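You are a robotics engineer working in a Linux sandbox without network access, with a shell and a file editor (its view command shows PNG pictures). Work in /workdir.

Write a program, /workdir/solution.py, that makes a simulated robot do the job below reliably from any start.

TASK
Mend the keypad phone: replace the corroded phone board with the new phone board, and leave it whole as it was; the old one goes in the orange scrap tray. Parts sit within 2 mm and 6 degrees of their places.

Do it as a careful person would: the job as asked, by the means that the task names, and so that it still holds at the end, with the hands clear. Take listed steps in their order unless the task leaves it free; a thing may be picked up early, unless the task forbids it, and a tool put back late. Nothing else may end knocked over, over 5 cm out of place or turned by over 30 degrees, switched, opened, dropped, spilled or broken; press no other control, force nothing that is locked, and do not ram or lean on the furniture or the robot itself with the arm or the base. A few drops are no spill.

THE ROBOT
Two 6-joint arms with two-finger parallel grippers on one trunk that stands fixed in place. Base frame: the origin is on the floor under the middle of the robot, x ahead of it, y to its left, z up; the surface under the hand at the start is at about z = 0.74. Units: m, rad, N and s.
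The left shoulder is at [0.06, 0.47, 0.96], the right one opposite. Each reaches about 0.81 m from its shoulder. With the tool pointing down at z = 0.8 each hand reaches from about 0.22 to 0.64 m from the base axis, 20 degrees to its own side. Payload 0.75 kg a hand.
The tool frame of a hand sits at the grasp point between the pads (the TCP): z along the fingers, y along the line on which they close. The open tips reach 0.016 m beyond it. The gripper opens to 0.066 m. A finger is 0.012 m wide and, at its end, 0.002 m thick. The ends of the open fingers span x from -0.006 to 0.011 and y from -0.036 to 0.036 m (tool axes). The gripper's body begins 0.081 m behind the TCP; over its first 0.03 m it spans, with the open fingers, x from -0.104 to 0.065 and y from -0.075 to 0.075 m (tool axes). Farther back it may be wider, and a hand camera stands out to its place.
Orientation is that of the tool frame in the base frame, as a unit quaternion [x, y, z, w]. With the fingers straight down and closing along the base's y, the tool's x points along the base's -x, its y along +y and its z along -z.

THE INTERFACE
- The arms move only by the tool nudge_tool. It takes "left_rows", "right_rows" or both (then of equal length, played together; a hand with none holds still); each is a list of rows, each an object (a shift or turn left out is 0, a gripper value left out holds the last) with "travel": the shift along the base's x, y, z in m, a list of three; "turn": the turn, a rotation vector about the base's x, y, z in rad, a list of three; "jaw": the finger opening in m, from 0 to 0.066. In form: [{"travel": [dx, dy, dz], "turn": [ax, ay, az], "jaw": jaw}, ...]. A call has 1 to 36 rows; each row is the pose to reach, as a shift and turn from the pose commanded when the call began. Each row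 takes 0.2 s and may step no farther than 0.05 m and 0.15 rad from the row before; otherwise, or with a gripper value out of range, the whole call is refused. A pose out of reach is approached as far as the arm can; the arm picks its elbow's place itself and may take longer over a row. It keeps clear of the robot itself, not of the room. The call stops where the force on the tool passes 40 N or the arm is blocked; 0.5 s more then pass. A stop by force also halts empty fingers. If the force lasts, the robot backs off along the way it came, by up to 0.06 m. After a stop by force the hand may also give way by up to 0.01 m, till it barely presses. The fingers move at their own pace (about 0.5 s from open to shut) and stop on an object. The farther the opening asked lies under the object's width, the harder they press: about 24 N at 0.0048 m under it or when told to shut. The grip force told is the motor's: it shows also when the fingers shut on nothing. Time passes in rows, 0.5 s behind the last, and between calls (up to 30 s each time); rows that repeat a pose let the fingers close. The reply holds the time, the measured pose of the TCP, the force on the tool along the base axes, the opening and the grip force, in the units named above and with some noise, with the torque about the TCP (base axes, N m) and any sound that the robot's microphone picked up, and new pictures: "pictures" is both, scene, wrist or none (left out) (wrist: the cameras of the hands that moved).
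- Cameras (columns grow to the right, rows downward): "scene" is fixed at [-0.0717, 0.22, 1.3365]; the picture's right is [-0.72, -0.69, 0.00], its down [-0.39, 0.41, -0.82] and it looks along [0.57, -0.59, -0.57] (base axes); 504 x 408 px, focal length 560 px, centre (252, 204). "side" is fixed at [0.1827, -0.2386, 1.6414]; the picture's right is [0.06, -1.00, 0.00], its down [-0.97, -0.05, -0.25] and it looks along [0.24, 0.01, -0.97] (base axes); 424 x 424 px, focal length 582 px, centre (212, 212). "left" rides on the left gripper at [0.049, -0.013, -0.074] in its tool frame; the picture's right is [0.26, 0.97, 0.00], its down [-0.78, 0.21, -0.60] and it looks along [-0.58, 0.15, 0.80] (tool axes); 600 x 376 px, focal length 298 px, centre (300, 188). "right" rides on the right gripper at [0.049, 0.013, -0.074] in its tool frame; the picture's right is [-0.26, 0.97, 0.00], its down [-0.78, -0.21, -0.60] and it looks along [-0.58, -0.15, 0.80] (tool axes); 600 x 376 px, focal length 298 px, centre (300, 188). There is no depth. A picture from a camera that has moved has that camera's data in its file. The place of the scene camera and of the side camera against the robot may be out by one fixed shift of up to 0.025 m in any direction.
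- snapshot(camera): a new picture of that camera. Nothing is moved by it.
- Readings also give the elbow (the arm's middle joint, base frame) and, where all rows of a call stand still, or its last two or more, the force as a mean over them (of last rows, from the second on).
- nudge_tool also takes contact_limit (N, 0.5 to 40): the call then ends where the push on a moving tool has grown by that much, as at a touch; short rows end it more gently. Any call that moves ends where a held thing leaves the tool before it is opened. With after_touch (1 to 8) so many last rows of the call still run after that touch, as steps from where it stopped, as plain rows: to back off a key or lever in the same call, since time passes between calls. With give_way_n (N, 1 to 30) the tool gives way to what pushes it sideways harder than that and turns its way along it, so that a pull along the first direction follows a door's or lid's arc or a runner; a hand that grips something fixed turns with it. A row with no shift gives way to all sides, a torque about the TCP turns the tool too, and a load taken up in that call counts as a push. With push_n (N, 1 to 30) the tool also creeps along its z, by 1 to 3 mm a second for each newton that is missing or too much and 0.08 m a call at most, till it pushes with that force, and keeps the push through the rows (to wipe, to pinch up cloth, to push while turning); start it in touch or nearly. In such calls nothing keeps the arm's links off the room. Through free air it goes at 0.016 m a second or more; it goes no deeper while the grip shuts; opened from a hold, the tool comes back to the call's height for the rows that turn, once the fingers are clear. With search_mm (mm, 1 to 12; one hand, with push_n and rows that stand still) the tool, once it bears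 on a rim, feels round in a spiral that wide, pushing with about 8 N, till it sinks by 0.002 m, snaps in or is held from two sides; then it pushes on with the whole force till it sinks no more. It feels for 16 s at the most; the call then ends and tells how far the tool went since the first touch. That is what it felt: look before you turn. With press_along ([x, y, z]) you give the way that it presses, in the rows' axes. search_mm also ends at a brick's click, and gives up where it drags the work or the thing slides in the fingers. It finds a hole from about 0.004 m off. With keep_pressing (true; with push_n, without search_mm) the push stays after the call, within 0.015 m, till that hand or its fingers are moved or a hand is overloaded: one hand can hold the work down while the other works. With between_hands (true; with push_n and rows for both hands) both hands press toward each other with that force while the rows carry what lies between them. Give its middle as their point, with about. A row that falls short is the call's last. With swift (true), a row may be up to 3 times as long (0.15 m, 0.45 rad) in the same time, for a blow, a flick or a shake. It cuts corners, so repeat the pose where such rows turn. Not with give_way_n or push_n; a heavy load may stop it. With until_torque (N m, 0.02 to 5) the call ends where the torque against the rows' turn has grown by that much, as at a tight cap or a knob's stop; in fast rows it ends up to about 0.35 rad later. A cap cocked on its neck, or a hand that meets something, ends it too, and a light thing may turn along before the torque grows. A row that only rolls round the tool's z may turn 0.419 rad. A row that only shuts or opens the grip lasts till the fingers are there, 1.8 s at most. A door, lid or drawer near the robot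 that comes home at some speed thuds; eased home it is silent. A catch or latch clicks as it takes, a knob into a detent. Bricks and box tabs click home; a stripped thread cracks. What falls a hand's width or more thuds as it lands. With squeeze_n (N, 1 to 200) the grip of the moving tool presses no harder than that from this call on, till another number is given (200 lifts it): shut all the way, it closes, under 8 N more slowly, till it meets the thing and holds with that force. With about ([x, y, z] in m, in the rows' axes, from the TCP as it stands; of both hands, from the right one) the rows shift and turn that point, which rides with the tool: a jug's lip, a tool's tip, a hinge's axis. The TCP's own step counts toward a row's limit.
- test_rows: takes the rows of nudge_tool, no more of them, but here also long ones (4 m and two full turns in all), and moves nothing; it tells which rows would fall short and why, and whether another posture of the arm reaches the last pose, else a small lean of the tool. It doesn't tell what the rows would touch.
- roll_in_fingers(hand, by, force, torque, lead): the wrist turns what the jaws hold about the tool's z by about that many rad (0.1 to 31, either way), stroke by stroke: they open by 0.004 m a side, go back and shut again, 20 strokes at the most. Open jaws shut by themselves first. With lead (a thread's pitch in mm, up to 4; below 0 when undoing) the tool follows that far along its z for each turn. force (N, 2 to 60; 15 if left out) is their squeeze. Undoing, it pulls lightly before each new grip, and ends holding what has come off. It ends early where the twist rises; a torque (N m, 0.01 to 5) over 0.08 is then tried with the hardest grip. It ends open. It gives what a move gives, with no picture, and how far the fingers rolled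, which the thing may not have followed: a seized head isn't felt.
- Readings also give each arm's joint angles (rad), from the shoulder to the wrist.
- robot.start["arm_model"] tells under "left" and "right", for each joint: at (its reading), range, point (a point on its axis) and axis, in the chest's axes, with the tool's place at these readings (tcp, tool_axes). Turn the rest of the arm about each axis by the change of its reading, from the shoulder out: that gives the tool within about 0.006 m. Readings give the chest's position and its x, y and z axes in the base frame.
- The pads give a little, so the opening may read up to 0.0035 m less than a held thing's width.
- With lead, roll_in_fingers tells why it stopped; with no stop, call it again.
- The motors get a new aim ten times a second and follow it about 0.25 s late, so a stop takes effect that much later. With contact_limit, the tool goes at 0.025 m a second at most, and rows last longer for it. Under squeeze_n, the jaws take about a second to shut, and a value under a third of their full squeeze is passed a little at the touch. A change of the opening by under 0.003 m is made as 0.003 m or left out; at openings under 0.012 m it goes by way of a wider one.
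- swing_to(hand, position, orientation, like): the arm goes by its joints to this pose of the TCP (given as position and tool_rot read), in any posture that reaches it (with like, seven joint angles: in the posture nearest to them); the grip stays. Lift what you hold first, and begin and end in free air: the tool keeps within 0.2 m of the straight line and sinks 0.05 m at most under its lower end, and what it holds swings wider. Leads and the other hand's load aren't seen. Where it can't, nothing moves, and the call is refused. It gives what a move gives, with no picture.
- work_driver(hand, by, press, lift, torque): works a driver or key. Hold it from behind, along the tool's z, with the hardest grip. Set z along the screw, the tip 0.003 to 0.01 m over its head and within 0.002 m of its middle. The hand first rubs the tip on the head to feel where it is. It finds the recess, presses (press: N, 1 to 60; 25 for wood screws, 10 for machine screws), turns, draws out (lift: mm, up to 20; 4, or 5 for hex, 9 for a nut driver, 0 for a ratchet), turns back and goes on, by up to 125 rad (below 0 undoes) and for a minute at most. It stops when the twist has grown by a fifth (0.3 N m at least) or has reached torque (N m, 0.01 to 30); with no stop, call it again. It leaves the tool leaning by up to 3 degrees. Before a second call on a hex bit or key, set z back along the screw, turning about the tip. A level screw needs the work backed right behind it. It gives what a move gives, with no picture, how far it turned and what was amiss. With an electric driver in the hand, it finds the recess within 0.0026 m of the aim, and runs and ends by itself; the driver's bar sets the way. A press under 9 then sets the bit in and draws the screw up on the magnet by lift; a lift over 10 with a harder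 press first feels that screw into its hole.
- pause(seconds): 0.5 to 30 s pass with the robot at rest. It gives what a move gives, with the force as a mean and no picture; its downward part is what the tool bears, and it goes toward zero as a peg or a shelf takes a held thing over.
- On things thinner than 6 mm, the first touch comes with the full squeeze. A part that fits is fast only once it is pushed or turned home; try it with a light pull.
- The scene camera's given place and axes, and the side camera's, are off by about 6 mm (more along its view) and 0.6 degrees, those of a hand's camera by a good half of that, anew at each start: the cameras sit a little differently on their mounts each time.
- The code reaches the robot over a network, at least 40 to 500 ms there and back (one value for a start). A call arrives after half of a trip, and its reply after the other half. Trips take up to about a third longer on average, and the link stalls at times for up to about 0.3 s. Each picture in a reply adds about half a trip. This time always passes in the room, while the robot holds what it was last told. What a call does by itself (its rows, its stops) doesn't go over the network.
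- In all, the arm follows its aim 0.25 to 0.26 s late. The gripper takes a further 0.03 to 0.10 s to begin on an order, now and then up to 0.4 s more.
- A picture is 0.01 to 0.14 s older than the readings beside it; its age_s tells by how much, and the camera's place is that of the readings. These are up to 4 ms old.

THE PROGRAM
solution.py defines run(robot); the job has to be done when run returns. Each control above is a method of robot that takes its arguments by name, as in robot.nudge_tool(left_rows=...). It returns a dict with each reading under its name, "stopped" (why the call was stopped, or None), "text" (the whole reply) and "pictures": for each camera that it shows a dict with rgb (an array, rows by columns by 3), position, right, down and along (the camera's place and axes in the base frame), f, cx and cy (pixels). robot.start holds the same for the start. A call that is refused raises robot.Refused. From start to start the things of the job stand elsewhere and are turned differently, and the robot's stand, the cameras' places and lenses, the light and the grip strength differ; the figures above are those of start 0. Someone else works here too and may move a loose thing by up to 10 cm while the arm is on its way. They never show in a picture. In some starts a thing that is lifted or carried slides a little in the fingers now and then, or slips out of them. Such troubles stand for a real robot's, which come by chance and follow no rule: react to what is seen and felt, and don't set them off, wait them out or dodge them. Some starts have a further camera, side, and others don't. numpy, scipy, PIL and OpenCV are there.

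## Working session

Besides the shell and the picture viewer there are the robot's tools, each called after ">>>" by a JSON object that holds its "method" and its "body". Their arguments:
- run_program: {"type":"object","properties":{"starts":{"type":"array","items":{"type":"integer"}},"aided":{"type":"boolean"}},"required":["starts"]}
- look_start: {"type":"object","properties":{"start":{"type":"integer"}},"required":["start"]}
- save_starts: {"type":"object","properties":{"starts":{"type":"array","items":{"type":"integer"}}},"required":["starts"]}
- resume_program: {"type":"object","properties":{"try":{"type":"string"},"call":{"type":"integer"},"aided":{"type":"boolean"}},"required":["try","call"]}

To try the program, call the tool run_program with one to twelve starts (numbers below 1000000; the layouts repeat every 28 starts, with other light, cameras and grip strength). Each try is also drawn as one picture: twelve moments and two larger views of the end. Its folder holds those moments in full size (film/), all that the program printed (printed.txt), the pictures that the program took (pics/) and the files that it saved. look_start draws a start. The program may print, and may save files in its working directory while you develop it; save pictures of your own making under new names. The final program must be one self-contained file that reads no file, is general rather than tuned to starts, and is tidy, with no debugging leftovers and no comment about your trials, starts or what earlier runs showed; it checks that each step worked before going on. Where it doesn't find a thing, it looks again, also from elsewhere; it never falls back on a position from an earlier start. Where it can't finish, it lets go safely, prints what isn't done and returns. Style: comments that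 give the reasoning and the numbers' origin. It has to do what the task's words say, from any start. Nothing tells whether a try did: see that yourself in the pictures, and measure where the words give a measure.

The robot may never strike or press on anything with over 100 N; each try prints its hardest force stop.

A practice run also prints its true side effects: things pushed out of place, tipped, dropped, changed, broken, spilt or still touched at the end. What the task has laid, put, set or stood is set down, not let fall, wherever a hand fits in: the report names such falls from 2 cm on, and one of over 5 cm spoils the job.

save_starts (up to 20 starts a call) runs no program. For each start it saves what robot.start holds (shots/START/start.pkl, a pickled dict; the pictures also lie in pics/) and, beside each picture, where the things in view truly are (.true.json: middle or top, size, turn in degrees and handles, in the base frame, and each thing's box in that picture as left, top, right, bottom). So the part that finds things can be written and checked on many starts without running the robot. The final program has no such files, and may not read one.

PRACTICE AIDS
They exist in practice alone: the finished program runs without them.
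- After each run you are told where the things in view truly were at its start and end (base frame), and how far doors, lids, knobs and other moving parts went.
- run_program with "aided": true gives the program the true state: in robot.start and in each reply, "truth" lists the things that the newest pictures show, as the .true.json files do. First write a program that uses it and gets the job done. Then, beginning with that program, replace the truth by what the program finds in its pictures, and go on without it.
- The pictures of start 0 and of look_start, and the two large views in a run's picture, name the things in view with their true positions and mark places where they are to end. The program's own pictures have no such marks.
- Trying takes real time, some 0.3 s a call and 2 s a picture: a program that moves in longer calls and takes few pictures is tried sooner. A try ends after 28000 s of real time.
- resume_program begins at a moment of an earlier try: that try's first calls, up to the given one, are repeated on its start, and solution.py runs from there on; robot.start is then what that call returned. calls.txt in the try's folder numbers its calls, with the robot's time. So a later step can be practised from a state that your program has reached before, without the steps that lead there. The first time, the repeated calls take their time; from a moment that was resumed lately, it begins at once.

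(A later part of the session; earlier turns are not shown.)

```bash
cd /workdir && ls -la . src tools && cat src/geom.py
```

```text
.:
total 96
drwxr-xr-x  9 agent agent  4096 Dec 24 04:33 .
drwxr-xr-x 22 root  root   4096 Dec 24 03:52 ..
-rw-r--r--  1 agent agent  2145 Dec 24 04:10 dev_base.py
-rw-r--r--  1 agent agent  3462 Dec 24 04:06 dev_ctl.py
-rw-r--r--  1 agent agent  1758 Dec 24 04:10 dev_x1.py
-rw-r--r--  1 agent agent  3062 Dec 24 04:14 dev_x2.py
-rw-r--r--  1 agent agent  1171 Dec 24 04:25 dev_x3.py
-rw-r--r--  1 agent agent  2623 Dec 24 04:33 dev_x4.py
drwxr-xr-x  2 agent agent  4096 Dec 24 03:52 pics
drwxr-xr-x 12 agent agent  4096 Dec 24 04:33 runs
drwxr-xr-x 30 agent agent  4096 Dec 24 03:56 shots
-rw-r--r--  1 agent agent 29816 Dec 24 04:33 solution.py
drwxr-xr-x  2 agent agent  4096 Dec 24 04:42 src
drwxr-xr-x  3 agent agent  4096 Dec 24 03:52 start0
drwxr-xr-x  2 agent agent  4096 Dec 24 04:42 tools
drwxr-xr-x  2 agent agent  4096 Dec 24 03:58 view

src:
total 48
drwxr-xr-x 2 agent agent  4096 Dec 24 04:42 .
drwxr-xr-x 9 agent agent  4096 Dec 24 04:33 ..
-rw-r--r-- 1 agent agent  7874 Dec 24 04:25 arm.py
-rw-r--r-- 1 agent agent  4087 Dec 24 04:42 bench.py
-rw-r--r-- 1 agent agent 13724 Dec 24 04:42 geom.py
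-rw-r--r-- 1 agent agent  7502 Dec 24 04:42 models.py
-rw-r--r-- 1 agent agent  3513 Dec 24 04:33 models0.py

tools:
total 116
drwxr-xr-x 2 agent agent 4096 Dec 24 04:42 .
drwxr-xr-x 9 agent agent 4096 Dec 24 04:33 ..
-rw-r--r-- 1 agent agent 1617 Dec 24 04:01 common.py
-rw-r--r-- 1 agent agent 1154 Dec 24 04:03 e1.py
-rw-r--r-- 1 agent agent  572 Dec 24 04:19 e10.py
-rw-r--r-- 1 agent agent 2865 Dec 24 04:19 e11.py
-rw-r--r-- 1 agent agent  869 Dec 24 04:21 e12.py
-rw-r--r-- 1 agent agent  732 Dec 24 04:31 e13.py
-rw-r--r-- 1 agent agent  728 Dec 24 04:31 e14.py
-rw-r--r-- 1 agent agent  996 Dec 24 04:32 e15.py
-rw-r--r-- 1 agent agent  231 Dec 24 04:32 e16.py
-rw-r--r-- 1 agent agent  660 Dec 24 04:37 e17.py
-rw-r--r-- 1 agent agent 2565 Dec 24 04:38 e18.py
-rw-r--r-- 1 agent agent  812 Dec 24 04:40 e19.py
-rw-r--r-- 1 agent agent  661 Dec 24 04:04 e2.py
-rw-r--r-- 1 agent agent 1868 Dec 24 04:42 e20.py
-rw-r--r-- 1 agent agent 2016 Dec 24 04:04 e3.py
-rw-r--r-- 1 agent agent 1805 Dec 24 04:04 e4.py
-rw-r--r-- 1 agent agent 1242 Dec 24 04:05 e5.py
-rw-r--r-- 1 agent agent  531 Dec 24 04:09 e6.py
-rw-r--r-- 1 agent agent  540 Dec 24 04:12 e7.py
-rw-r--r-- 1 agent agent 2534 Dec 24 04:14 e8.py
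-rw-r--r-- 1 agent agent  468 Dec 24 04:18 e9.py
-rw-r--r-- 1 agent agent  775 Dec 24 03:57 lay.py
-rw-r--r-- 1 agent agent  169 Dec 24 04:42 lib.py
-rw-r--r-- 1 agent agent  747 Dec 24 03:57 mont.py
-rw-r--r-- 1 agent agent  671 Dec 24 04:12 sh.py
-rw-r--r-- 1 agent agent 4104 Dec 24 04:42 vis.py
import copy
import functools
import math

import cv2
import numpy as np
from scipy import ndimage
from scipy.spatial.transform import Rotation

MM = 0.001
DEG = math.pi / 180


# ---------------------------------------------------------------- frames
# A pose is a 4 x 4 matrix. "a_b" is frame b as seen from frame a.

def pose(shift=(0, 0, 0), turn=(0, 0, 0)):
    """The pose with this origin and this rotation vector."""
    out = np.eye(4)
    out[:3, :3] = Rotation.from_rotvec(turn).as_matrix()
    out[:3, 3] = shift
    return out


def at_mm(x=0.0, y=0.0, z=0.0, yaw=0.0):
    return pose((x * MM, y * MM, z * MM), (0, 0, yaw))


def inv(a_b):
    out = np.eye(4)
    out[:3, :3] = a_b[:3, :3].T
    out[:3, 3] = -a_b[:3, :3].T @ a_b[:3, 3]
    return out


def carry(a_b, points):
    return np.asarray(points) @ a_b[:3, :3].T + a_b[:3, 3]


def turn_of(a_b):
    return Rotation.from_matrix(a_b[:3, :3]).as_rotvec()


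def yaw_of(a_b):
    return math.atan2(a_b[1, 0], a_b[0, 0])


def six(a_b):
    return np.r_[a_b[:3, 3], turn_of(a_b)]


def spread(xy, z, tilt, yaw):
    """Standard deviations of a pose in its own axes, from mm and degrees."""
    return np.array([xy * MM, xy * MM, z * MM, tilt * DEG, tilt * DEG, yaw * DEG])


# ---------------------------------------------------------------- edge models
# Colour weights: the weighted sum of r, g, b is higher inside an outline than
# outside. Differences of channels ignore shadows and glare on grey things.
RED = (1.0, -0.5, -0.5)
PURPLE = (0.3, -1.0, 0.7)
GOLD = (0.6, 0.4, -1.0)
GREEN = (-0.6, 1.0, -0.4)
BLUE = (-1.0, 0.2, 0.8)
ORANGE = (1.0, 0.0, -1.0)
LIGHT = (1 / 3, 1 / 3, 1 / 3)
DARK = (-1 / 3, -1 / 3, -1 / 3)
EITHER = (0.3, 0.4, 0.3)  # for bare metal, which is lighter or darker as the lamp falls

# An edge model is an array with a row for each sample point: place (3),
# outward normal (3), depth of the wall under the edge, colour weights (3),
# direction of the edge (3).
PLACE, NORMAL, WALL, COLOUR, RUN = slice(0, 3), slice(3, 6), 6, slice(7, 10), slice(10, 13)
ONLY_FAR = -1.0  # as a wall depth: use the edge only where its wall is hidden


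def edge_rows(points, normals, z, colour, wall):
    n = len(points)
    normals = np.c_[normals, np.zeros(n)]
    return np.c_[np.asarray(points) * MM, np.full(n, z * MM), normals, np.full(n, wall * MM),
                 np.tile(colour, (n, 1)), np.cross((0, 0, 1), normals)]


def slanted(a, b, outward, colour, count):
    """An edge between two points in space (mm)."""
    a, b = np.array(a, float) * MM, np.array(b, float) * MM
    points = a + np.outer((np.arange(count) + 0.5) / count, b - a)
    rest = np.r_[outward, 0, colour, (b - a) / np.linalg.norm(b - a)]
    return np.c_[points, np.tile(rest, (count, 1))]


def line(a, b, z, colour, wall=0.0, step=1.5):
    """A level edge from a to b (mm), with the coloured side on its left."""
    a, b = np.array(a, float), np.array(b, float)
    length = np.linalg.norm(b - a)
    n = max(2, round(length / step))
    points = a + np.outer((np.arange(n) + 0.5) / n, b - a)
    normal = np.array([b[1] - a[1], a[0] - b[0]]) / length
    return edge_rows(points, np.tile(normal, (n, 1)), z, colour, wall)


def box(x0, x1, y0, y1, z, colour, wall=0.0, corner=0.7, step=1.5, sides="NRFL", hole=False):
    """The straight sides (Near, Right, Far, Left) of a rectangle or of a hole."""
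    c = corner
    ends = {"N": ((x0, y1 - c), (x0, y0 + c)), "R": ((x0 + c, y0), (x1 - c, y0)),
            "F": ((x1, y0 + c), (x1, y1 - c)), "L": ((x1 - c, y1), (x0 + c, y1))}
    order = -1 if hole else 1
    return np.vstack([line(*ends[s][::order], z, colour, wall, step) for s in sides])


def ring(x, y, radius, z, colour, wall=0.0, count=10, hole=False):
    angle = np.arange(count) * 2 * math.pi / count
    out = np.c_[np.cos(angle), np.sin(angle)]
    return edge_rows((x, y) + radius * out, -out if hole else out, z, colour, wall)


def moved(edges, a_b):
    out = edges.copy()
    out[:, PLACE] = carry(a_b, edges[:, PLACE])
    for columns in (NORMAL, RUN):
        out[:, columns] = edges[:, columns] @ a_b[:3, :3].T
    return out


def outlines_from(eye, edges):
    """Where the model's colours end as seen from this point, and which points count."""
    place = edges[:, PLACE].copy()
    sight = eye - place
    facing = np.sum(sight * edges[:, NORMAL], 1) / np.linalg.norm(sight, axis=1)
    # A wall that faces the camera carries the colour down to its foot.
    place[:, 2] -= np.where(facing > 0, np.maximum(edges[:, WALL], 0), 0)
    return place, (edges[:, WALL] >= 0) | (facing < 0.03)


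# ---------------------------------------------------------------- pictures

class View:
    """One picture, and a mask of what the fingers and their load hide in it."""

    def __init__(self, picture):
        self.rgb = np.array(picture["rgb"], np.float32)
        self.f = picture["f"]
        self.centre = np.array([picture["cx"], picture["cy"]])
        self.hidden = np.zeros(self.rgb.shape[:2], np.uint8)

    def project(self, points):
        return self.centre + self.f * points[..., :2] / np.maximum(points[..., 2:], 1e-3)

    def sample(self, pixels, image=None):
        """Values at these places; the middle of the first pixel is (0.5, 0.5)."""
        grid = (pixels - 0.5).astype(np.float32)
        return cv2.remap(self.rgb if image is None else image, grid[..., 0], grid[..., 1],
                         cv2.INTER_LINEAR, borderMode=cv2.BORDER_REPLICATE)

    def shows(self, pixels):
        rows, columns = self.hidden.shape
        u, v = np.floor(pixels).astype(int).T
        inside = (u >= 3) & (u < columns - 3) & (v >= 3) & (v < rows - 3)
        return inside & (self.hidden[v.clip(0, rows - 1), u.clip(0, columns - 1)] == 0)

    def outline(self, points, margin=3):
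        """Mask of the convex hull of points that are given in the camera's frame."""
        mask = np.zeros_like(self.hidden)
        pixels = np.round(self.project(points).clip(-4000, 4000)).astype(np.int32)
        hull = cv2.convexHull(pixels)
        cv2.fillConvexPoly(mask, hull, 1)
        if margin:
            cv2.polylines(mask, [hull], True, 1, 2 * margin)
        return mask

    def from_above(self, cam_plane, half, cell):
        """A square of a plane as seen from above (rows along x), and where it shows."""
        ticks = np.arange(-half, half + 1) * cell
        grid = np.stack([*np.meshgrid(ticks, ticks, indexing="ij"), np.zeros((len(ticks),) * 2)], -1)
        pixels = self.project(carry(cam_plane, grid)).clip(-9, 9999)
        blur = 0.4 * cell * self.f / np.linalg.norm(cam_plane[:3, 3])
        picture = self.sample(pixels, cv2.GaussianBlur(self.rgb, (0, 0), blur))
        return picture, self.shows(pixels.reshape(-1, 2)).reshape(grid.shape[:2])

    def search(self, edges, guess, span, turn, cell, count=4):
        """The best matches of a level model within span and turn of the guess."""
        level = np.median(edges[:, 2])
        edges = edges[::math.ceil(len(edges) / 160)]
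        radius = np.linalg.norm(edges[:, :2], axis=1).max()
        reach, rim = math.ceil(span / cell), math.ceil((radius + 0.03) / cell)
        picture, shown = self.from_above(guess @ pose((0, 0, level)), reach + rim, cell)
        shown = cv2.erode(shown.astype(np.float32), np.ones((3, 3)))

        @functools.cache
        def response(colour, sector):
            """Near 1 by an edge of this colour and direction, near 0 in clutter."""
            signal = picture @ np.array(colour, np.float32)
            dx, dy = (cv2.Sobel(signal, -1, k, 1 - k, scale=-1 / 8) for k in (0, 1))
            cos, sin = math.cos(sector * math.pi / 8), math.sin(sector * math.pi / 8)
            fall = dx * cos + dy * sin
            fall = (abs(fall) if colour == EITHER else fall) - abs(dy * cos - dx * sin)
            edge = cv2.dilate(((fall - 1) / 6).clip(0, 1) * shown, np.ones((3, 3)))
            return (cv2.blur(edge, (3, 3)) - 0.7 * cv2.blur(edge, (17, 17))) * shown

        eye = inv(guess)[:3, 3]
        size = 2 * reach + 1
        best, best_yaw = np.full((size, size), -1.0), np.zeros((size, size))
        for yaw in np.linspace(-turn, turn, 2 * math.ceil(turn * radius / cell / 2) + 1):
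            turned = moved(edges, at_mm(yaw=yaw))
            place, usable = outlines_from(eye, turned)
            # Each point is carried along its line of sight into the rectified plane.
            flat = eye[:2] + (place - eye)[:, :2] * ((eye[2] - level) / (eye[2] - place[:, 2:]))
            corners = rim + np.round(flat / cell).astype(int).clip(-rim, rim)
            sectors = np.round(np.arctan2(turned[:, 4], turned[:, 3]) * 8 / math.pi) % 16
            total, seen = np.zeros((2, size, size), np.float32)
            for k in np.flatnonzero(usable):
                window = tuple(slice(c, c + size) for c in corners[k])
                total += response(tuple(turned[k, COLOUR]), sectors[k])[window]
                seen += shown[window]
            score = total / (0.6 * seen + 0.4 * usable.sum())
            best_yaw[score > best] = yaw
            best = np.maximum(best, score)
        matches = []
        for _ in range(count):
            i, j = np.unravel_index(best.argmax(), best.shape)
            shift = ((i - reach) * cell, (j - reach) * cell, 0)
            matches.append(guess @ pose(shift, (0, 0, best_yaw[i, j])))
            best[max(i - 4, 0):i + 5, max(j - 4, 0):j + 5] = -1
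        return matches

    def find_edges(self, edges, cam_thing, reach):
        """Seek each visible model point along its normal, within reach pixels.

        Gives the indices of the visible points, their places, their normals in
        the picture, the found places along these normals and the contrasts.
        """
        place, usable = outlines_from(inv(cam_thing)[:3, 3], edges)
        in_cam = carry(cam_thing, place)
        pixel = self.project(in_cam)
        index = np.flatnonzero(usable & (in_cam[:, 2] > 0.02) & self.shows(pixel))
        place, pixel, normal3 = place[index], pixel[index], edges[index, NORMAL]
        if len(index) == 0:
            return index, place, pixel, np.zeros(0), np.zeros(0)
        tangent = self.project(carry(cam_thing, place + 1e-4 * edges[index, RUN])) - pixel
        tangent /= np.linalg.norm(tangent, axis=1, keepdims=True)
        normal = tangent[:, ::-1] * (1, -1)
        outward = self.project(carry(cam_thing, place + 1e-4 * normal3)) - pixel
        normal *= np.sign(np.sum(normal * outward, 1, keepdims=True))
        steps = np.arange(-reach - 3, reach + 3.01, 0.5)
        lines = pixel[:, None] + steps[:, None] * normal[:, None]
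        rgb = sum(self.sample(lines + k * tangent[:, None]) for k in (-1, 0, 1)) / 3
        signal = np.einsum("nsc,nc->ns", rgb, edges[index, COLOUR])
        # The fall of the signal per pixel, smoothed over about the lens's blur.
        fall = -2 * ndimage.gaussian_filter1d(signal, 1.4, axis=1, order=1, mode="nearest")
        either = np.all(edges[index, COLOUR] == EITHER, 1)
        fall[either] = abs(fall[either])
        peak = (fall[:, 1:-1] >= fall[:, :-2]) & (fall[:, 1:-1] > fall[:, 2:])
        near = np.exp(-0.5 * (steps[1:-1] / (0.7 * reach)) ** 2) * (abs(steps[1:-1]) <= reach)
        merit = np.sqrt(fall[:, 1:-1].clip(0)) * peak * near
        best = merit.argmax(1) + 1
        rows = np.arange(len(index))
        before, top, after = (fall[rows, best + k] for k in (-1, 0, 1))
        bend = np.minimum(before - 2 * top + after, -1e-6)
        offset = steps[best] + 0.25 * ((before - after) / bend).clip(-1, 1)
        contrast = np.where(merit.max(1) > 0, top, 0)
        return index, place, normal, np.sum(normal * pixel, 1) + offset, contrast

    def fit(self, edges, guess, doubt, reaches=(8, 5, 3, 2, 2)):
        """Fit a model's pose in the camera's frame; guess and doubt are the prior."""
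        cam_thing = guess
        prior = np.diag(1 / doubt ** 2)
        for reach in reaches:
            index, place, normal, found, contrast = self.find_edges(edges, cam_thing, reach)
            if len(index) < 8:
                return Fit(cam_thing, 0, len(index), doubt)
            # Grain gives falls of up to about 1.5 grey levels per pixel.
            trust = ((contrast - 1.5) / 4).clip(0, 1)
            for scale in np.geomspace(reach, max(0.5, reach / 5), 4):
                in_cam = carry(cam_thing, place)
                miss = found - np.sum(normal * self.project(in_cam), 1)
                push = self.f / in_cam[:, 2:] * np.c_[
                    normal, -np.sum(normal * in_cam[:, :2], 1) / in_cam[:, 2]]
                push = push @ cam_thing[:3, :3]
                jacobian = np.c_[push, np.cross(place, push)]
                # Neighbouring points err alike, so each counts as good to 1 pixel.
                weight = trust / (1 + (miss / scale) ** 2) ** 2
                information = jacobian.T @ (weight[:, None] * jacobian) + prior
                pull = jacobian.T @ (weight * miss) - prior @ six(inv(guess) @ cam_thing)
                step = np.linalg.solve(information, pull)
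                cam_thing = cam_thing @ pose(step[:3], step[3:])
        hits = int(np.sum((abs(miss) < 1.0) & (trust > 0.3)))
        return Fit(cam_thing, hits, len(index), np.sqrt(np.diag(np.linalg.inv(information))))


class Fit:
    """A fitted pose, how many of the visible model points agree, and its doubt."""

    def __init__(self, cam_thing, hits, visible, doubt):
        self.pose, self.hits, self.doubt = cam_thing, hits, doubt
        self.share = hits / max(visible, 1)

    def good(self):
        """Right fits agree in 0.8 to 1 of their points, wrong ones in under 0.6."""
        return self.hits >= 25 and self.share >= 0.66
```

```bash
cd /workdir && cat src/arm.py && cat src/models.py && cat src/bench.py
```

```text
# ---------------------------------------------------------------- the arm
# The hand frame has its origin between the ends of the fingers. With the
# fingers down its axes are the base's: x ahead, y along the jaws, z up.
TOOL_HAND = pose((0.0035, 0, 0.016), (0, math.pi, 0))
OPEN = 0.066
JOINTS = [0, 1, 3, 4, 5, 6]  # the third of the seven readings is no real joint

# Friction holds each joint until its aim is this far away (rad), and each new
# aim scatters by the second amount; both come from stepping single joints.
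STICTION = np.array([3.0, 12.5, 6.5, 4.0, 4.5, 4.0]) * 1e-3
SCATTER = np.array([1.6, 2.2, 2.2, 3.2, 3.2, 3.2]) * 1e-3


def gap(a, b):
    """Shift and turn, in the base's axes, that lead from pose a to pose b."""
    return np.r_[b[:3, 3] - a[:3, 3], turn_of(b @ inv(a))]


def shifted(a, step):
    """Pose a after a shift (and turn) in the base's axes."""
    out = a.copy()
    out[:3, 3] += step[:3]
    if len(step) == 6:
        out[:3, :3] = Rotation.from_rotvec(step[3:]).as_matrix() @ a[:3, :3]
    return out


def raised(a, height):
    return shifted(a, (0, 0, height))


class Arm:
    """The right arm, driven so that the fingers come to rest where they are sent."""

    def __init__(self, robot):
        self.robot = robot
        self.reply = robot.start
        model, chest = robot.start["arm_model"]["right"], robot.start["chest position"]
        self.zero = np.array(model["at"])[JOINTS]
        self.points = np.array(model["point"])[JOINTS] + chest
        self.axes = np.array(model["axis"])[JOINTS]
        self.limits = np.array(model["range"])[JOINTS]
        axes = Rotation.from_matrix(np.array(model["tool_axes"]).T)
        self.zero_hand = pose(np.add(model["tcp"], chest), axes.as_rotvec()) @ TOOL_HAND
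        # The joint angles at which the present command would leave no friction.
        self.aim = self.joints()
        # The turn from the hand's attitude as read to its true one.
        self.lean = np.eye(3)

    def joints(self):
        return np.array(self.reply["right_joint angles"])[JOINTS]

    def read(self):
        turn = Rotation.from_quat(self.reply["right_tool_rot"]).as_rotvec()
        return pose(self.reply["right_position"], turn) @ TOOL_HAND

    def hand(self):
        out = self.read()
        out[:3, :3] = self.lean @ out[:3, :3]
        return out

    def width(self):
        return self.reply["right_width"]

    def force(self):
        return np.array(self.reply.get("right_mean force", self.reply["right_ft_force"]))

    def forward(self, joints):
        """The hand's pose at these joint angles, and its Jacobian."""
        chain, axes, points = np.eye(4), [], []
        for point, axis, angle in zip(self.points, self.axes, joints - self.zero):
            axes.append(chain[:3, :3] @ axis)
            points.append(carry(chain, point))
            chain = chain @ pose(point, axis * angle) @ pose(-point)
        hand = chain @ self.zero_hand
        return hand, np.r_[np.cross(axes, hand[:3, 3] - np.array(points)).T, np.array(axes).T]

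    def inverse(self, goal, joints):
        for _ in range(3):
            hand, jacobian = self.forward(joints)
            joints = joints + np.linalg.solve(jacobian, gap(hand, goal))
        return joints

    def solve(self, goal):
        """The joint angles for a pose, with the wrist's roll within half a turn."""
        joints, now = self.joints(), self.hand()
        joints[5] -= yaw_of(goal) - yaw_of(now)
        goal = shifted(self.forward(self.joints())[0], gap(now, goal))
        joints = self.inverse(goal, self.inverse(goal, joints))
        joints[5] = (joints[5] + math.pi) % (2 * math.pi) - math.pi
        return joints

    def reaches(self, goal, margin=0.1):
        joints = self.solve(goal)
        return bool(np.all((joints > self.limits[:, 0] + margin) & (joints < self.limits[:, 1] - margin)))

    def roll_to(self, angle):
        """Turn the last joint alone; it cannot pass the half turn, so no short cut."""
        step = np.r_[np.zeros(5), angle - self.aim[5]]
        count = math.ceil(abs(step[5]) / 0.14) + 1
        for part in (1, 2):
            first = self.aim
            self.send([first + step / 2 * k / (count // 2 + 1) for k in range(1, count // 2 + 2)])

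    def send(self, aims, jaw=None, picture=False, touching=False, **options):
        """Play these joint aims as rows, and update the estimate of the aim."""
        before, first = self.joints(), self.aim
        hand_tool = inv(TOOL_HAND)
        origin = self.forward(first)[0] @ hand_tool
        rows = []
        for aim in aims:
            step = gap(origin, self.forward(aim)[0] @ hand_tool)
            rows.append({"travel": step[:3].tolist(), "turn": step[3:].tolist()})
            if jaw is not None:
                rows[-1]["jaw"] = float(np.clip(jaw, 0, OPEN))
        self.reply = self.robot.nudge_tool(
            right_rows=rows, pictures="wrist" if picture else "none", **options)
        now = self.joints()
        if self.reply["stopped"] or "out of reach" in self.reply["text"]:
            self.aim = now
        elif touching:
            self.aim = aims[-1]
        else:
            # A joint that moved trails its aim by its stiction; one that stood
            # still has its aim nearer than that. A long move changes the sag,
            # so there the reading is trusted fully.
            slack, went = aims[-1] - now, now - before
            told = np.where(abs(went) > 0.0025, np.sign(went) * STICTION,
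                            slack.clip(-0.6 * STICTION, 0.6 * STICTION))
            trust = np.where(abs(went) > 0.05, 0.9, 0.55)
            self.aim = aims[-1] + trust * (told - slack)
        return self.reply["stopped"]

    def path(self, goal, pace):
        """Joint aims along a straight line, each leading its joint by the stiction."""
        step = gap(self.hand(), goal)
        joints = self.joints()
        begin = self.forward(joints)[0]
        count = math.ceil(max(np.linalg.norm(step[:3]) / pace, np.linalg.norm(step[3:]) / 0.08, 1))
        count = min(count, 32)
        aims = []
        for k in range(1, count + 1):
            last, joints = joints, self.inverse(shifted(begin, step * k / count), joints)
            aims.append(joints + STICTION * ((joints - last) * count / SCATTER / 2).clip(-1, 1))
        return aims

    def move(self, goal, pace=0.025, **options):
        roll = self.solve(goal)[5]
        if abs(roll - self.aim[5]) > 1.5:
            self.roll_to(np.clip(roll, -2.9, 2.9))
        aims = self.path(goal, pace)
        return self.send(aims + aims[-1:] * 2, **options)

    def settle(self, goal, xy=0.5 * MM, z=1.5 * MM, turn=0.6 * DEG, tries=12):
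        """Creep up to a pose, moving only those joints that are worth their scatter."""
        allowed = np.array([xy, xy, z, turn, turn, turn])
        for _ in range(tries):
            error = gap(self.hand(), goal) / allowed
            if np.all(abs(error) <= 1):
                return True
            joints = self.joints()
            jacobian = self.forward(joints)[1] / allowed[:, None]
            risk = np.sum((0.6 * SCATTER * jacobian) ** 2, 0)
            best = (math.inf, None)
            for code in range(1, 64):
                used = (code >> np.arange(6)) & 1 == 1
                step = np.zeros(6)
                step[used] = np.linalg.lstsq(jacobian[:, used], error, rcond=None)[0]
                cost = np.sum((error - jacobian @ step) ** 2) + risk[used].sum()
                best = min(best, (cost, step), key=lambda pair: pair[0])
            step = best[1]
            self.send([joints + step + np.sign(step) * (STICTION - 0.7 * SCATTER)] * 2)
        return bool(np.all(abs(gap(self.hand(), goal)) <= allowed))

    def jaws(self, opening, **options):
        return self.send([self.aim] * 6, jaw=opening, touching=True, **options)


# ---------------------------------------------------------------- the things
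# All measures are in mm and come from fitting each model to a dozen wrist
# pictures from different sides. The parts are drawn where they sit in the
# phone: x from the middle of the back shell toward the earpiece, z from the table.

# The wrist camera in the hand frame; its true place is measured at each start.
HAND_CAM = pose((-0.04516, 0.01296, 0.0906), (2.0492, 1.5777, 0.5222))


def finger_edges(opening):
    """The end and the two slanting outlines of each finger, in the hand frame."""
    edges = []
    for side in (1, -1):
        y = side * opening / MM / 2
        far, up_far = np.array([4.75, y, 0]), np.array([3.43, side * 0.91, 10])
        near, up_near = np.array([-5.07, y + side * 2.07, 0]), np.array([-2.1, side * 4.1, 10])
        edges += [slanted((-3.75, y, 0), (3.75, y, 0), (0, -side, -1), DARK, 10),
                  slanted(far + 0.1 * up_far, far + 2 * up_far, (1, 0, -0.3), DARK, 20),
                  slanted(near + 0.1 * up_near, near + 2 * up_near, (-1, 0, -0.3), DARK, 20)]
    return np.vstack(edges)


def finger_corners(opening, side):
    """Points whose hull covers one finger in the wrist picture."""
    y = opening / MM / 2
    corners = [(-4.75, y, 0), (4.75, y, 0), (-5.07, y + 2.1, 0), (4.75, y + 2.1, 0),
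               (-16.6, y + 24.6, 55), (23.6, y + 5, 55), (-16.6, y + 3, 55),
               (23.6, y + 60, 55), (-16.6, y + 60, 62)]
    return np.array(corners) * (MM, side * MM, MM)


COVER_WINDOWS = [(7.41, 40.7, 16.25), (-51.32, -10.32, 18.43)]  # from x, to x, half width


def cover_edges():
    edges = [box(-59.46, 59.46, -25.82, 25.82, 45.75, RED, ONLY_FAR, corner=9)]
    for x0, x1, y in COVER_WINDOWS:
        edges.append(box(x0, x1, -y, y, 46.6, RED, ONLY_FAR, corner=1.5, hole=True))
    return np.vstack(edges)


def keypad_edges():
    """Call keys, ring key, key block, mat, the twelve keys and the two pin holes."""
    top = 46.6
    edges = [box(4.2, 6.25, 7.85, 13.85, top, GREEN, step=0.8, corner=0.5),
             box(4.2, 6.25, -13.85, -7.85, top, RED, step=0.8, corner=0.5),
             box(3.07, 13.1, -4.68, 4.68, top, LIGHT, corner=2.7, step=1),
             box(-23.1, 15.4, -17.25, 17.25, 46.1, DARK, 5.1, corner=3),
             box(-25.8, 25.8, -21.46, 21.46, 41.0, EITHER, ONLY_FAR, corner=4, step=2.5)]
    for x in -1.37 - 5.72 * np.arange(4):
        for y in (-10.64, 0, 10.64):
            edges.append(box(x - 2.43, x + 2.43, y - 4.71, y + 4.71, top, LIGHT, corner=1.5, step=3))
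    edges += [ring(22.5, y, 1.86, 41.0, EITHER) for y in (-18, 18)]
    return moved(np.vstack(edges), at_mm(-27))


def screen_edges():
    """White frame, black glass, and the orange strip that tells which end is which."""
    edges = [box(-21, 21, -19, 19, 44.4, LIGHT, ONLY_FAR, corner=1.5),
             box(-15.8, 19.33, -17.3, 17.3, 44.4, DARK, corner=1),
             box(-20.76, -16.6, -11.85, 11.85, 44.4, ORANGE, step=1, sides="NRL")]
    return moved(np.vstack(edges), at_mm(21.8))


def earpiece_edges():
    edges = [box(-4.1, 4.1, -7.9, 7.9, 44.5, EITHER, ONLY_FAR, step=0.8, corner=1.2),
             box(-2.7, 2.7, -6, 6, 44.5, DARK, step=0.8)]
    return moved(np.vstack(edges), at_mm(49.7))


def board_edges(clean):
    """Outline, the tabs and bars of the screen's seat and, if clean, the key contacts."""
    top, metal = 39.0, tuple(-c for c in PURPLE)
    outline = np.vstack([box(-54.23, 55.69, -21.5, 21.5, top, PURPLE, 1.45, 5, 2, sides="NRL"),
                         line((55.69, -17), (55.69, -8), top, PURPLE, 1.45),
                         line((55.69, 8), (55.69, 17), top, PURPLE, 1.45)])
    for x0, x1 in ((1.9, 8.15), (37.23, 43.41)):
        beside = abs(outline[:, 0] / MM - (x0 + x1) / 2) < 4.5
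        outline = np.vstack([outline[~beside],
                             box(x0, x1, 19.43, 21.5, 39.9, metal, 0.9, 0.5, 1, sides="NRF"),
                             box(x0, x1, -21.5, -19.43, 39.9, metal, 0.9, 0.5, 1, sides="NLF")])
    edges = [outline] + [box(x0, x1, -10.93, 10.93, 40.44, metal, 1.44, corner=0.4)
                         for x0, x1 in ((-1.25, 0.44), (43.09, 45.38))]
    if clean:
        contacts = [(-49.07 + 7.64 * k, y) for k in range(4) for y in (-12.42, 0, 12.42)]
        contacts += [(x, y) for x in (-18.77, -12.31) for y in (-14.45, 14.45)] + [(-15.56, 0)]
        edges += [ring(x, y, 3.06, top, GOLD, count=8) for x, y in contacts]
    return np.vstack(edges)


def shell_edges():
    """The back shell with its three gold contacts, and the holder's jaws and plate."""
    edges = [box(-59, 59, -25.57, 25.57, 33.04, DARK, ONLY_FAR, corner=10, step=3, sides="RL"),
             box(-69.83, -60, -14.9, 14.9, 31.68, DARK, ONLY_FAR, corner=1, sides="NRL"),
             box(60, 69.83, -14.9, 14.9, 31.68, DARK, ONLY_FAR, corner=1, sides="FRL"),
             box(-83.25, 83.25, -47.29, 47.29, 11.74, EITHER, ONLY_FAR, corner=8, step=4, sides="RL")]
    for y in (-43, 33):
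        edges.append(box(-83.25, 83.25, y, y + 10, 11.74, EITHER, ONLY_FAR, 0, 1, sides="NF"))
    for y in (2.96, 7.44, 11.92):
        edges.append(box(-16.03, -11.89, y - 1.05, y + 1.05, 37.38, (0.5, 0.5, 0), 0, 0.5, 1))
    for quadrant in range(4):
        angle = (np.linspace(15, 75, 4) + 90 * quadrant) * DEG
        out = np.c_[np.cos(angle), np.sin(angle)]
        edges.append(edge_rows(np.sign(out) * (51.35, 17.83) + 7.73 * out, out, 32.87, DARK, ONLY_FAR))
    return np.vstack(edges)


def rest_edges(colour):
    """A strip of 30 x 200 with two rails whose tops are lighter than their sides."""
    edges = [box(-100, 100, -15, 15, 3, colour, 3, corner=4, step=5, sides="RL"),
             box(-100, 100, -15, 15, 3, colour, 3, corner=4, step=1.5, sides="NF")]
    for y in (-11.5, 7):
        edges.append(box(-97, 97, y, y + 4.5, 12, LIGHT, corner=1, step=5, sides="RL"))
    return np.vstack(edges)


def tray_edges():
    return box(-75, 75, -37.5, 37.5, 21.5, ORANGE, 17, corner=12, step=3)


def block(x0, x1, y, z0, z1):
    return np.array([(x, side * y, z) for x in (x0, x1) for side in (1, -1) for z in (z0, z1)]) * MM


class Thing:
    """Something to be seen. Its own frame lies at origin in the frame it is drawn in."""

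    def __init__(self, name, edges, extent, origin):
        self.name = name
        self.seat = at_mm(*origin)
        self.edges = moved(edges, inv(self.seat))
        self.corners = carry(inv(self.seat), block(*extent))
        self.bottom, self.top = self.corners[:, 2].min(), self.corners[:, 2].max()
        self.pose = None


class Part(Thing):
    """A part of the phone. Its own frame lies where the finger ends grip it.

    width and squeeze: what the jaws meet (mm) and how hard they hold (N).
    guides: how far above its seat the part meets its pins, tabs or rim (mm).
    facing: the hand's turn against the part. With half a turn, the 0.104 m of
    the gripper's body point to the robot, clear of the leaflet behind the work.
    """

    def __init__(self, name, edges, extent, grip, width, squeeze, guides, facing, windows=()):
        super().__init__(name, edges, extent, grip)
        self.width, self.squeeze, self.guides = width * MM, squeeze, guides * MM
        self.facing = facing
        self.windows = [carry(inv(self.seat), block(*w, extent[4] - 2, extent[4])) for w in windows]


def board(name, clean):
    return Part(name, board_edges(clean), (-54.3, 55.7, 21.5, 36, 41), (-4.5, 0, 36.8), 43, 15, 5, math.pi)


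# ---------------------------------------------------------------- seeing
TABLE = 0.74


class Mishap(Exception):
    """A step did not work; it may be tried again."""


class Eyes:
    """Keeps track of the things with the wrist camera.

    The readings are off by some mm and degrees, but steadily so around any one
    posture. So each thing is measured anew, against the hand, before it is used.
    """

    def __init__(self, robot, arm):
        self.robot, self.arm = robot, arm
        self.hand_cam = HAND_CAM
        self.gain = None
        self.table = TABLE
        self.held, self.hand_part = None, None

    def camera(self):
        return self.arm.hand() @ self.hand_cam

    def look(self):
        """A new picture, with the fingers masked and the table's grey made 140."""
        view = View(self.robot.snapshot(camera="right")["pictures"]["right"])
        for side in (1, -1):
            corners = finger_corners(self.arm.width(), side)
            view.hidden |= view.outline(carry(inv(self.hand_cam), corners))
        if self.gain is None:
            self.gain = 140 / np.median(view.rgb[view.hidden == 0], axis=0)
        view.rgb *= self.gain
        return view

    def measure_mount(self, view):
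        """Find the camera's place on the hand from the outlines of the fingers."""
        bare = copy.copy(view)
        bare.hidden = np.zeros_like(view.hidden)
        return bare.fit(finger_edges(self.arm.width()), inv(HAND_CAM), spread(3, 3.5, 0.25, 0.25),
                        reaches=(25, 16, 10, 6, 3, 2, 2))

    def match(self, view, edges, guess, doubt, span=0.0, turn=0.0):
        """The best fit of a model near a guess, or within span and turn of it."""
        cam_guess = inv(self.camera()) @ guess
        pixel = np.linalg.norm(cam_guess[:3, 3]) / view.f
        fits = [view.fit(edges, cam_guess, doubt, reaches=(6, 4, 3, 2, 2))]
        if span:
            cell = max(1.5 * pixel, span / 130)
            fits += [view.fit(edges, start, doubt) for start in view.search(edges, cam_guess, span, turn, cell)]
        return max(fits, key=lambda fit: fit.hits * fit.share)

    def accept(self, thing, fit, level):
        """Take over a fit. What stands level also shows how the hand truly leans."""
        if level:
            up = (self.camera() @ fit.pose)[:3, 2]
            self.arm.lean = Rotation.from_rotvec(np.cross(up, (0, 0, 1))).as_matrix() @ self.arm.lean
        thing.pose = self.camera() @ fit.pose

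    def check_hold(self, view):
        """Measure how the held part lies in the fingers, and mask it in the view."""
        part = self.held
        if abs(self.arm.width() - part.width) > 4 * MM:
            raise Mishap(f"the {part.name} is not between the fingers")
        guess = self.arm.hand() @ self.hand_part
        fit = self.match(view, part.edges, guess, spread(1, 0.5, 1, 1))
        if fit.share < 0.8:
            fit = self.match(view, part.edges, guess, spread(3, 3, 6, 3), 15 * MM, 6 * DEG)
        if not fit.good():
            raise Mishap(f"the {part.name} is not seen in the fingers")
        self.hand_part = self.hand_cam @ fit.pose
        part.pose = self.arm.hand() @ self.hand_part
        mask = view.outline(carry(fit.pose, part.corners), margin=2)
        for window in part.windows:
            upper, lower = (view.outline(carry(fit.pose, window[k::2]), 0) for k in (0, 1))
            mask &= 1 - cv2.erode(upper & lower, np.ones((5, 5)))
        view.hidden |= mask


def uncovered(edges, eye, blocks):
    """The model points that none of these upright blocks hides from the eye."""
    sight = eye - edges[:, PLACE]
    keep = np.ones(len(edges), bool)
    for corners in blocks:
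        low, high = corners.min(0), corners.max(0)
        for z in (low[2], high[2]):
            rise = (z - edges[:, 2]).clip(0)[:, None]
            crossing = edges[:, :2] + sight[:, :2] * rise / sight[:, 2:]
            inside = np.all((crossing > low[:2] - 0.5 * MM) & (crossing < high[:2] + 0.5 * MM), 1)
            keep &= ~(inside & (edges[:, 2] < high[2]))
    return edges[keep]
```

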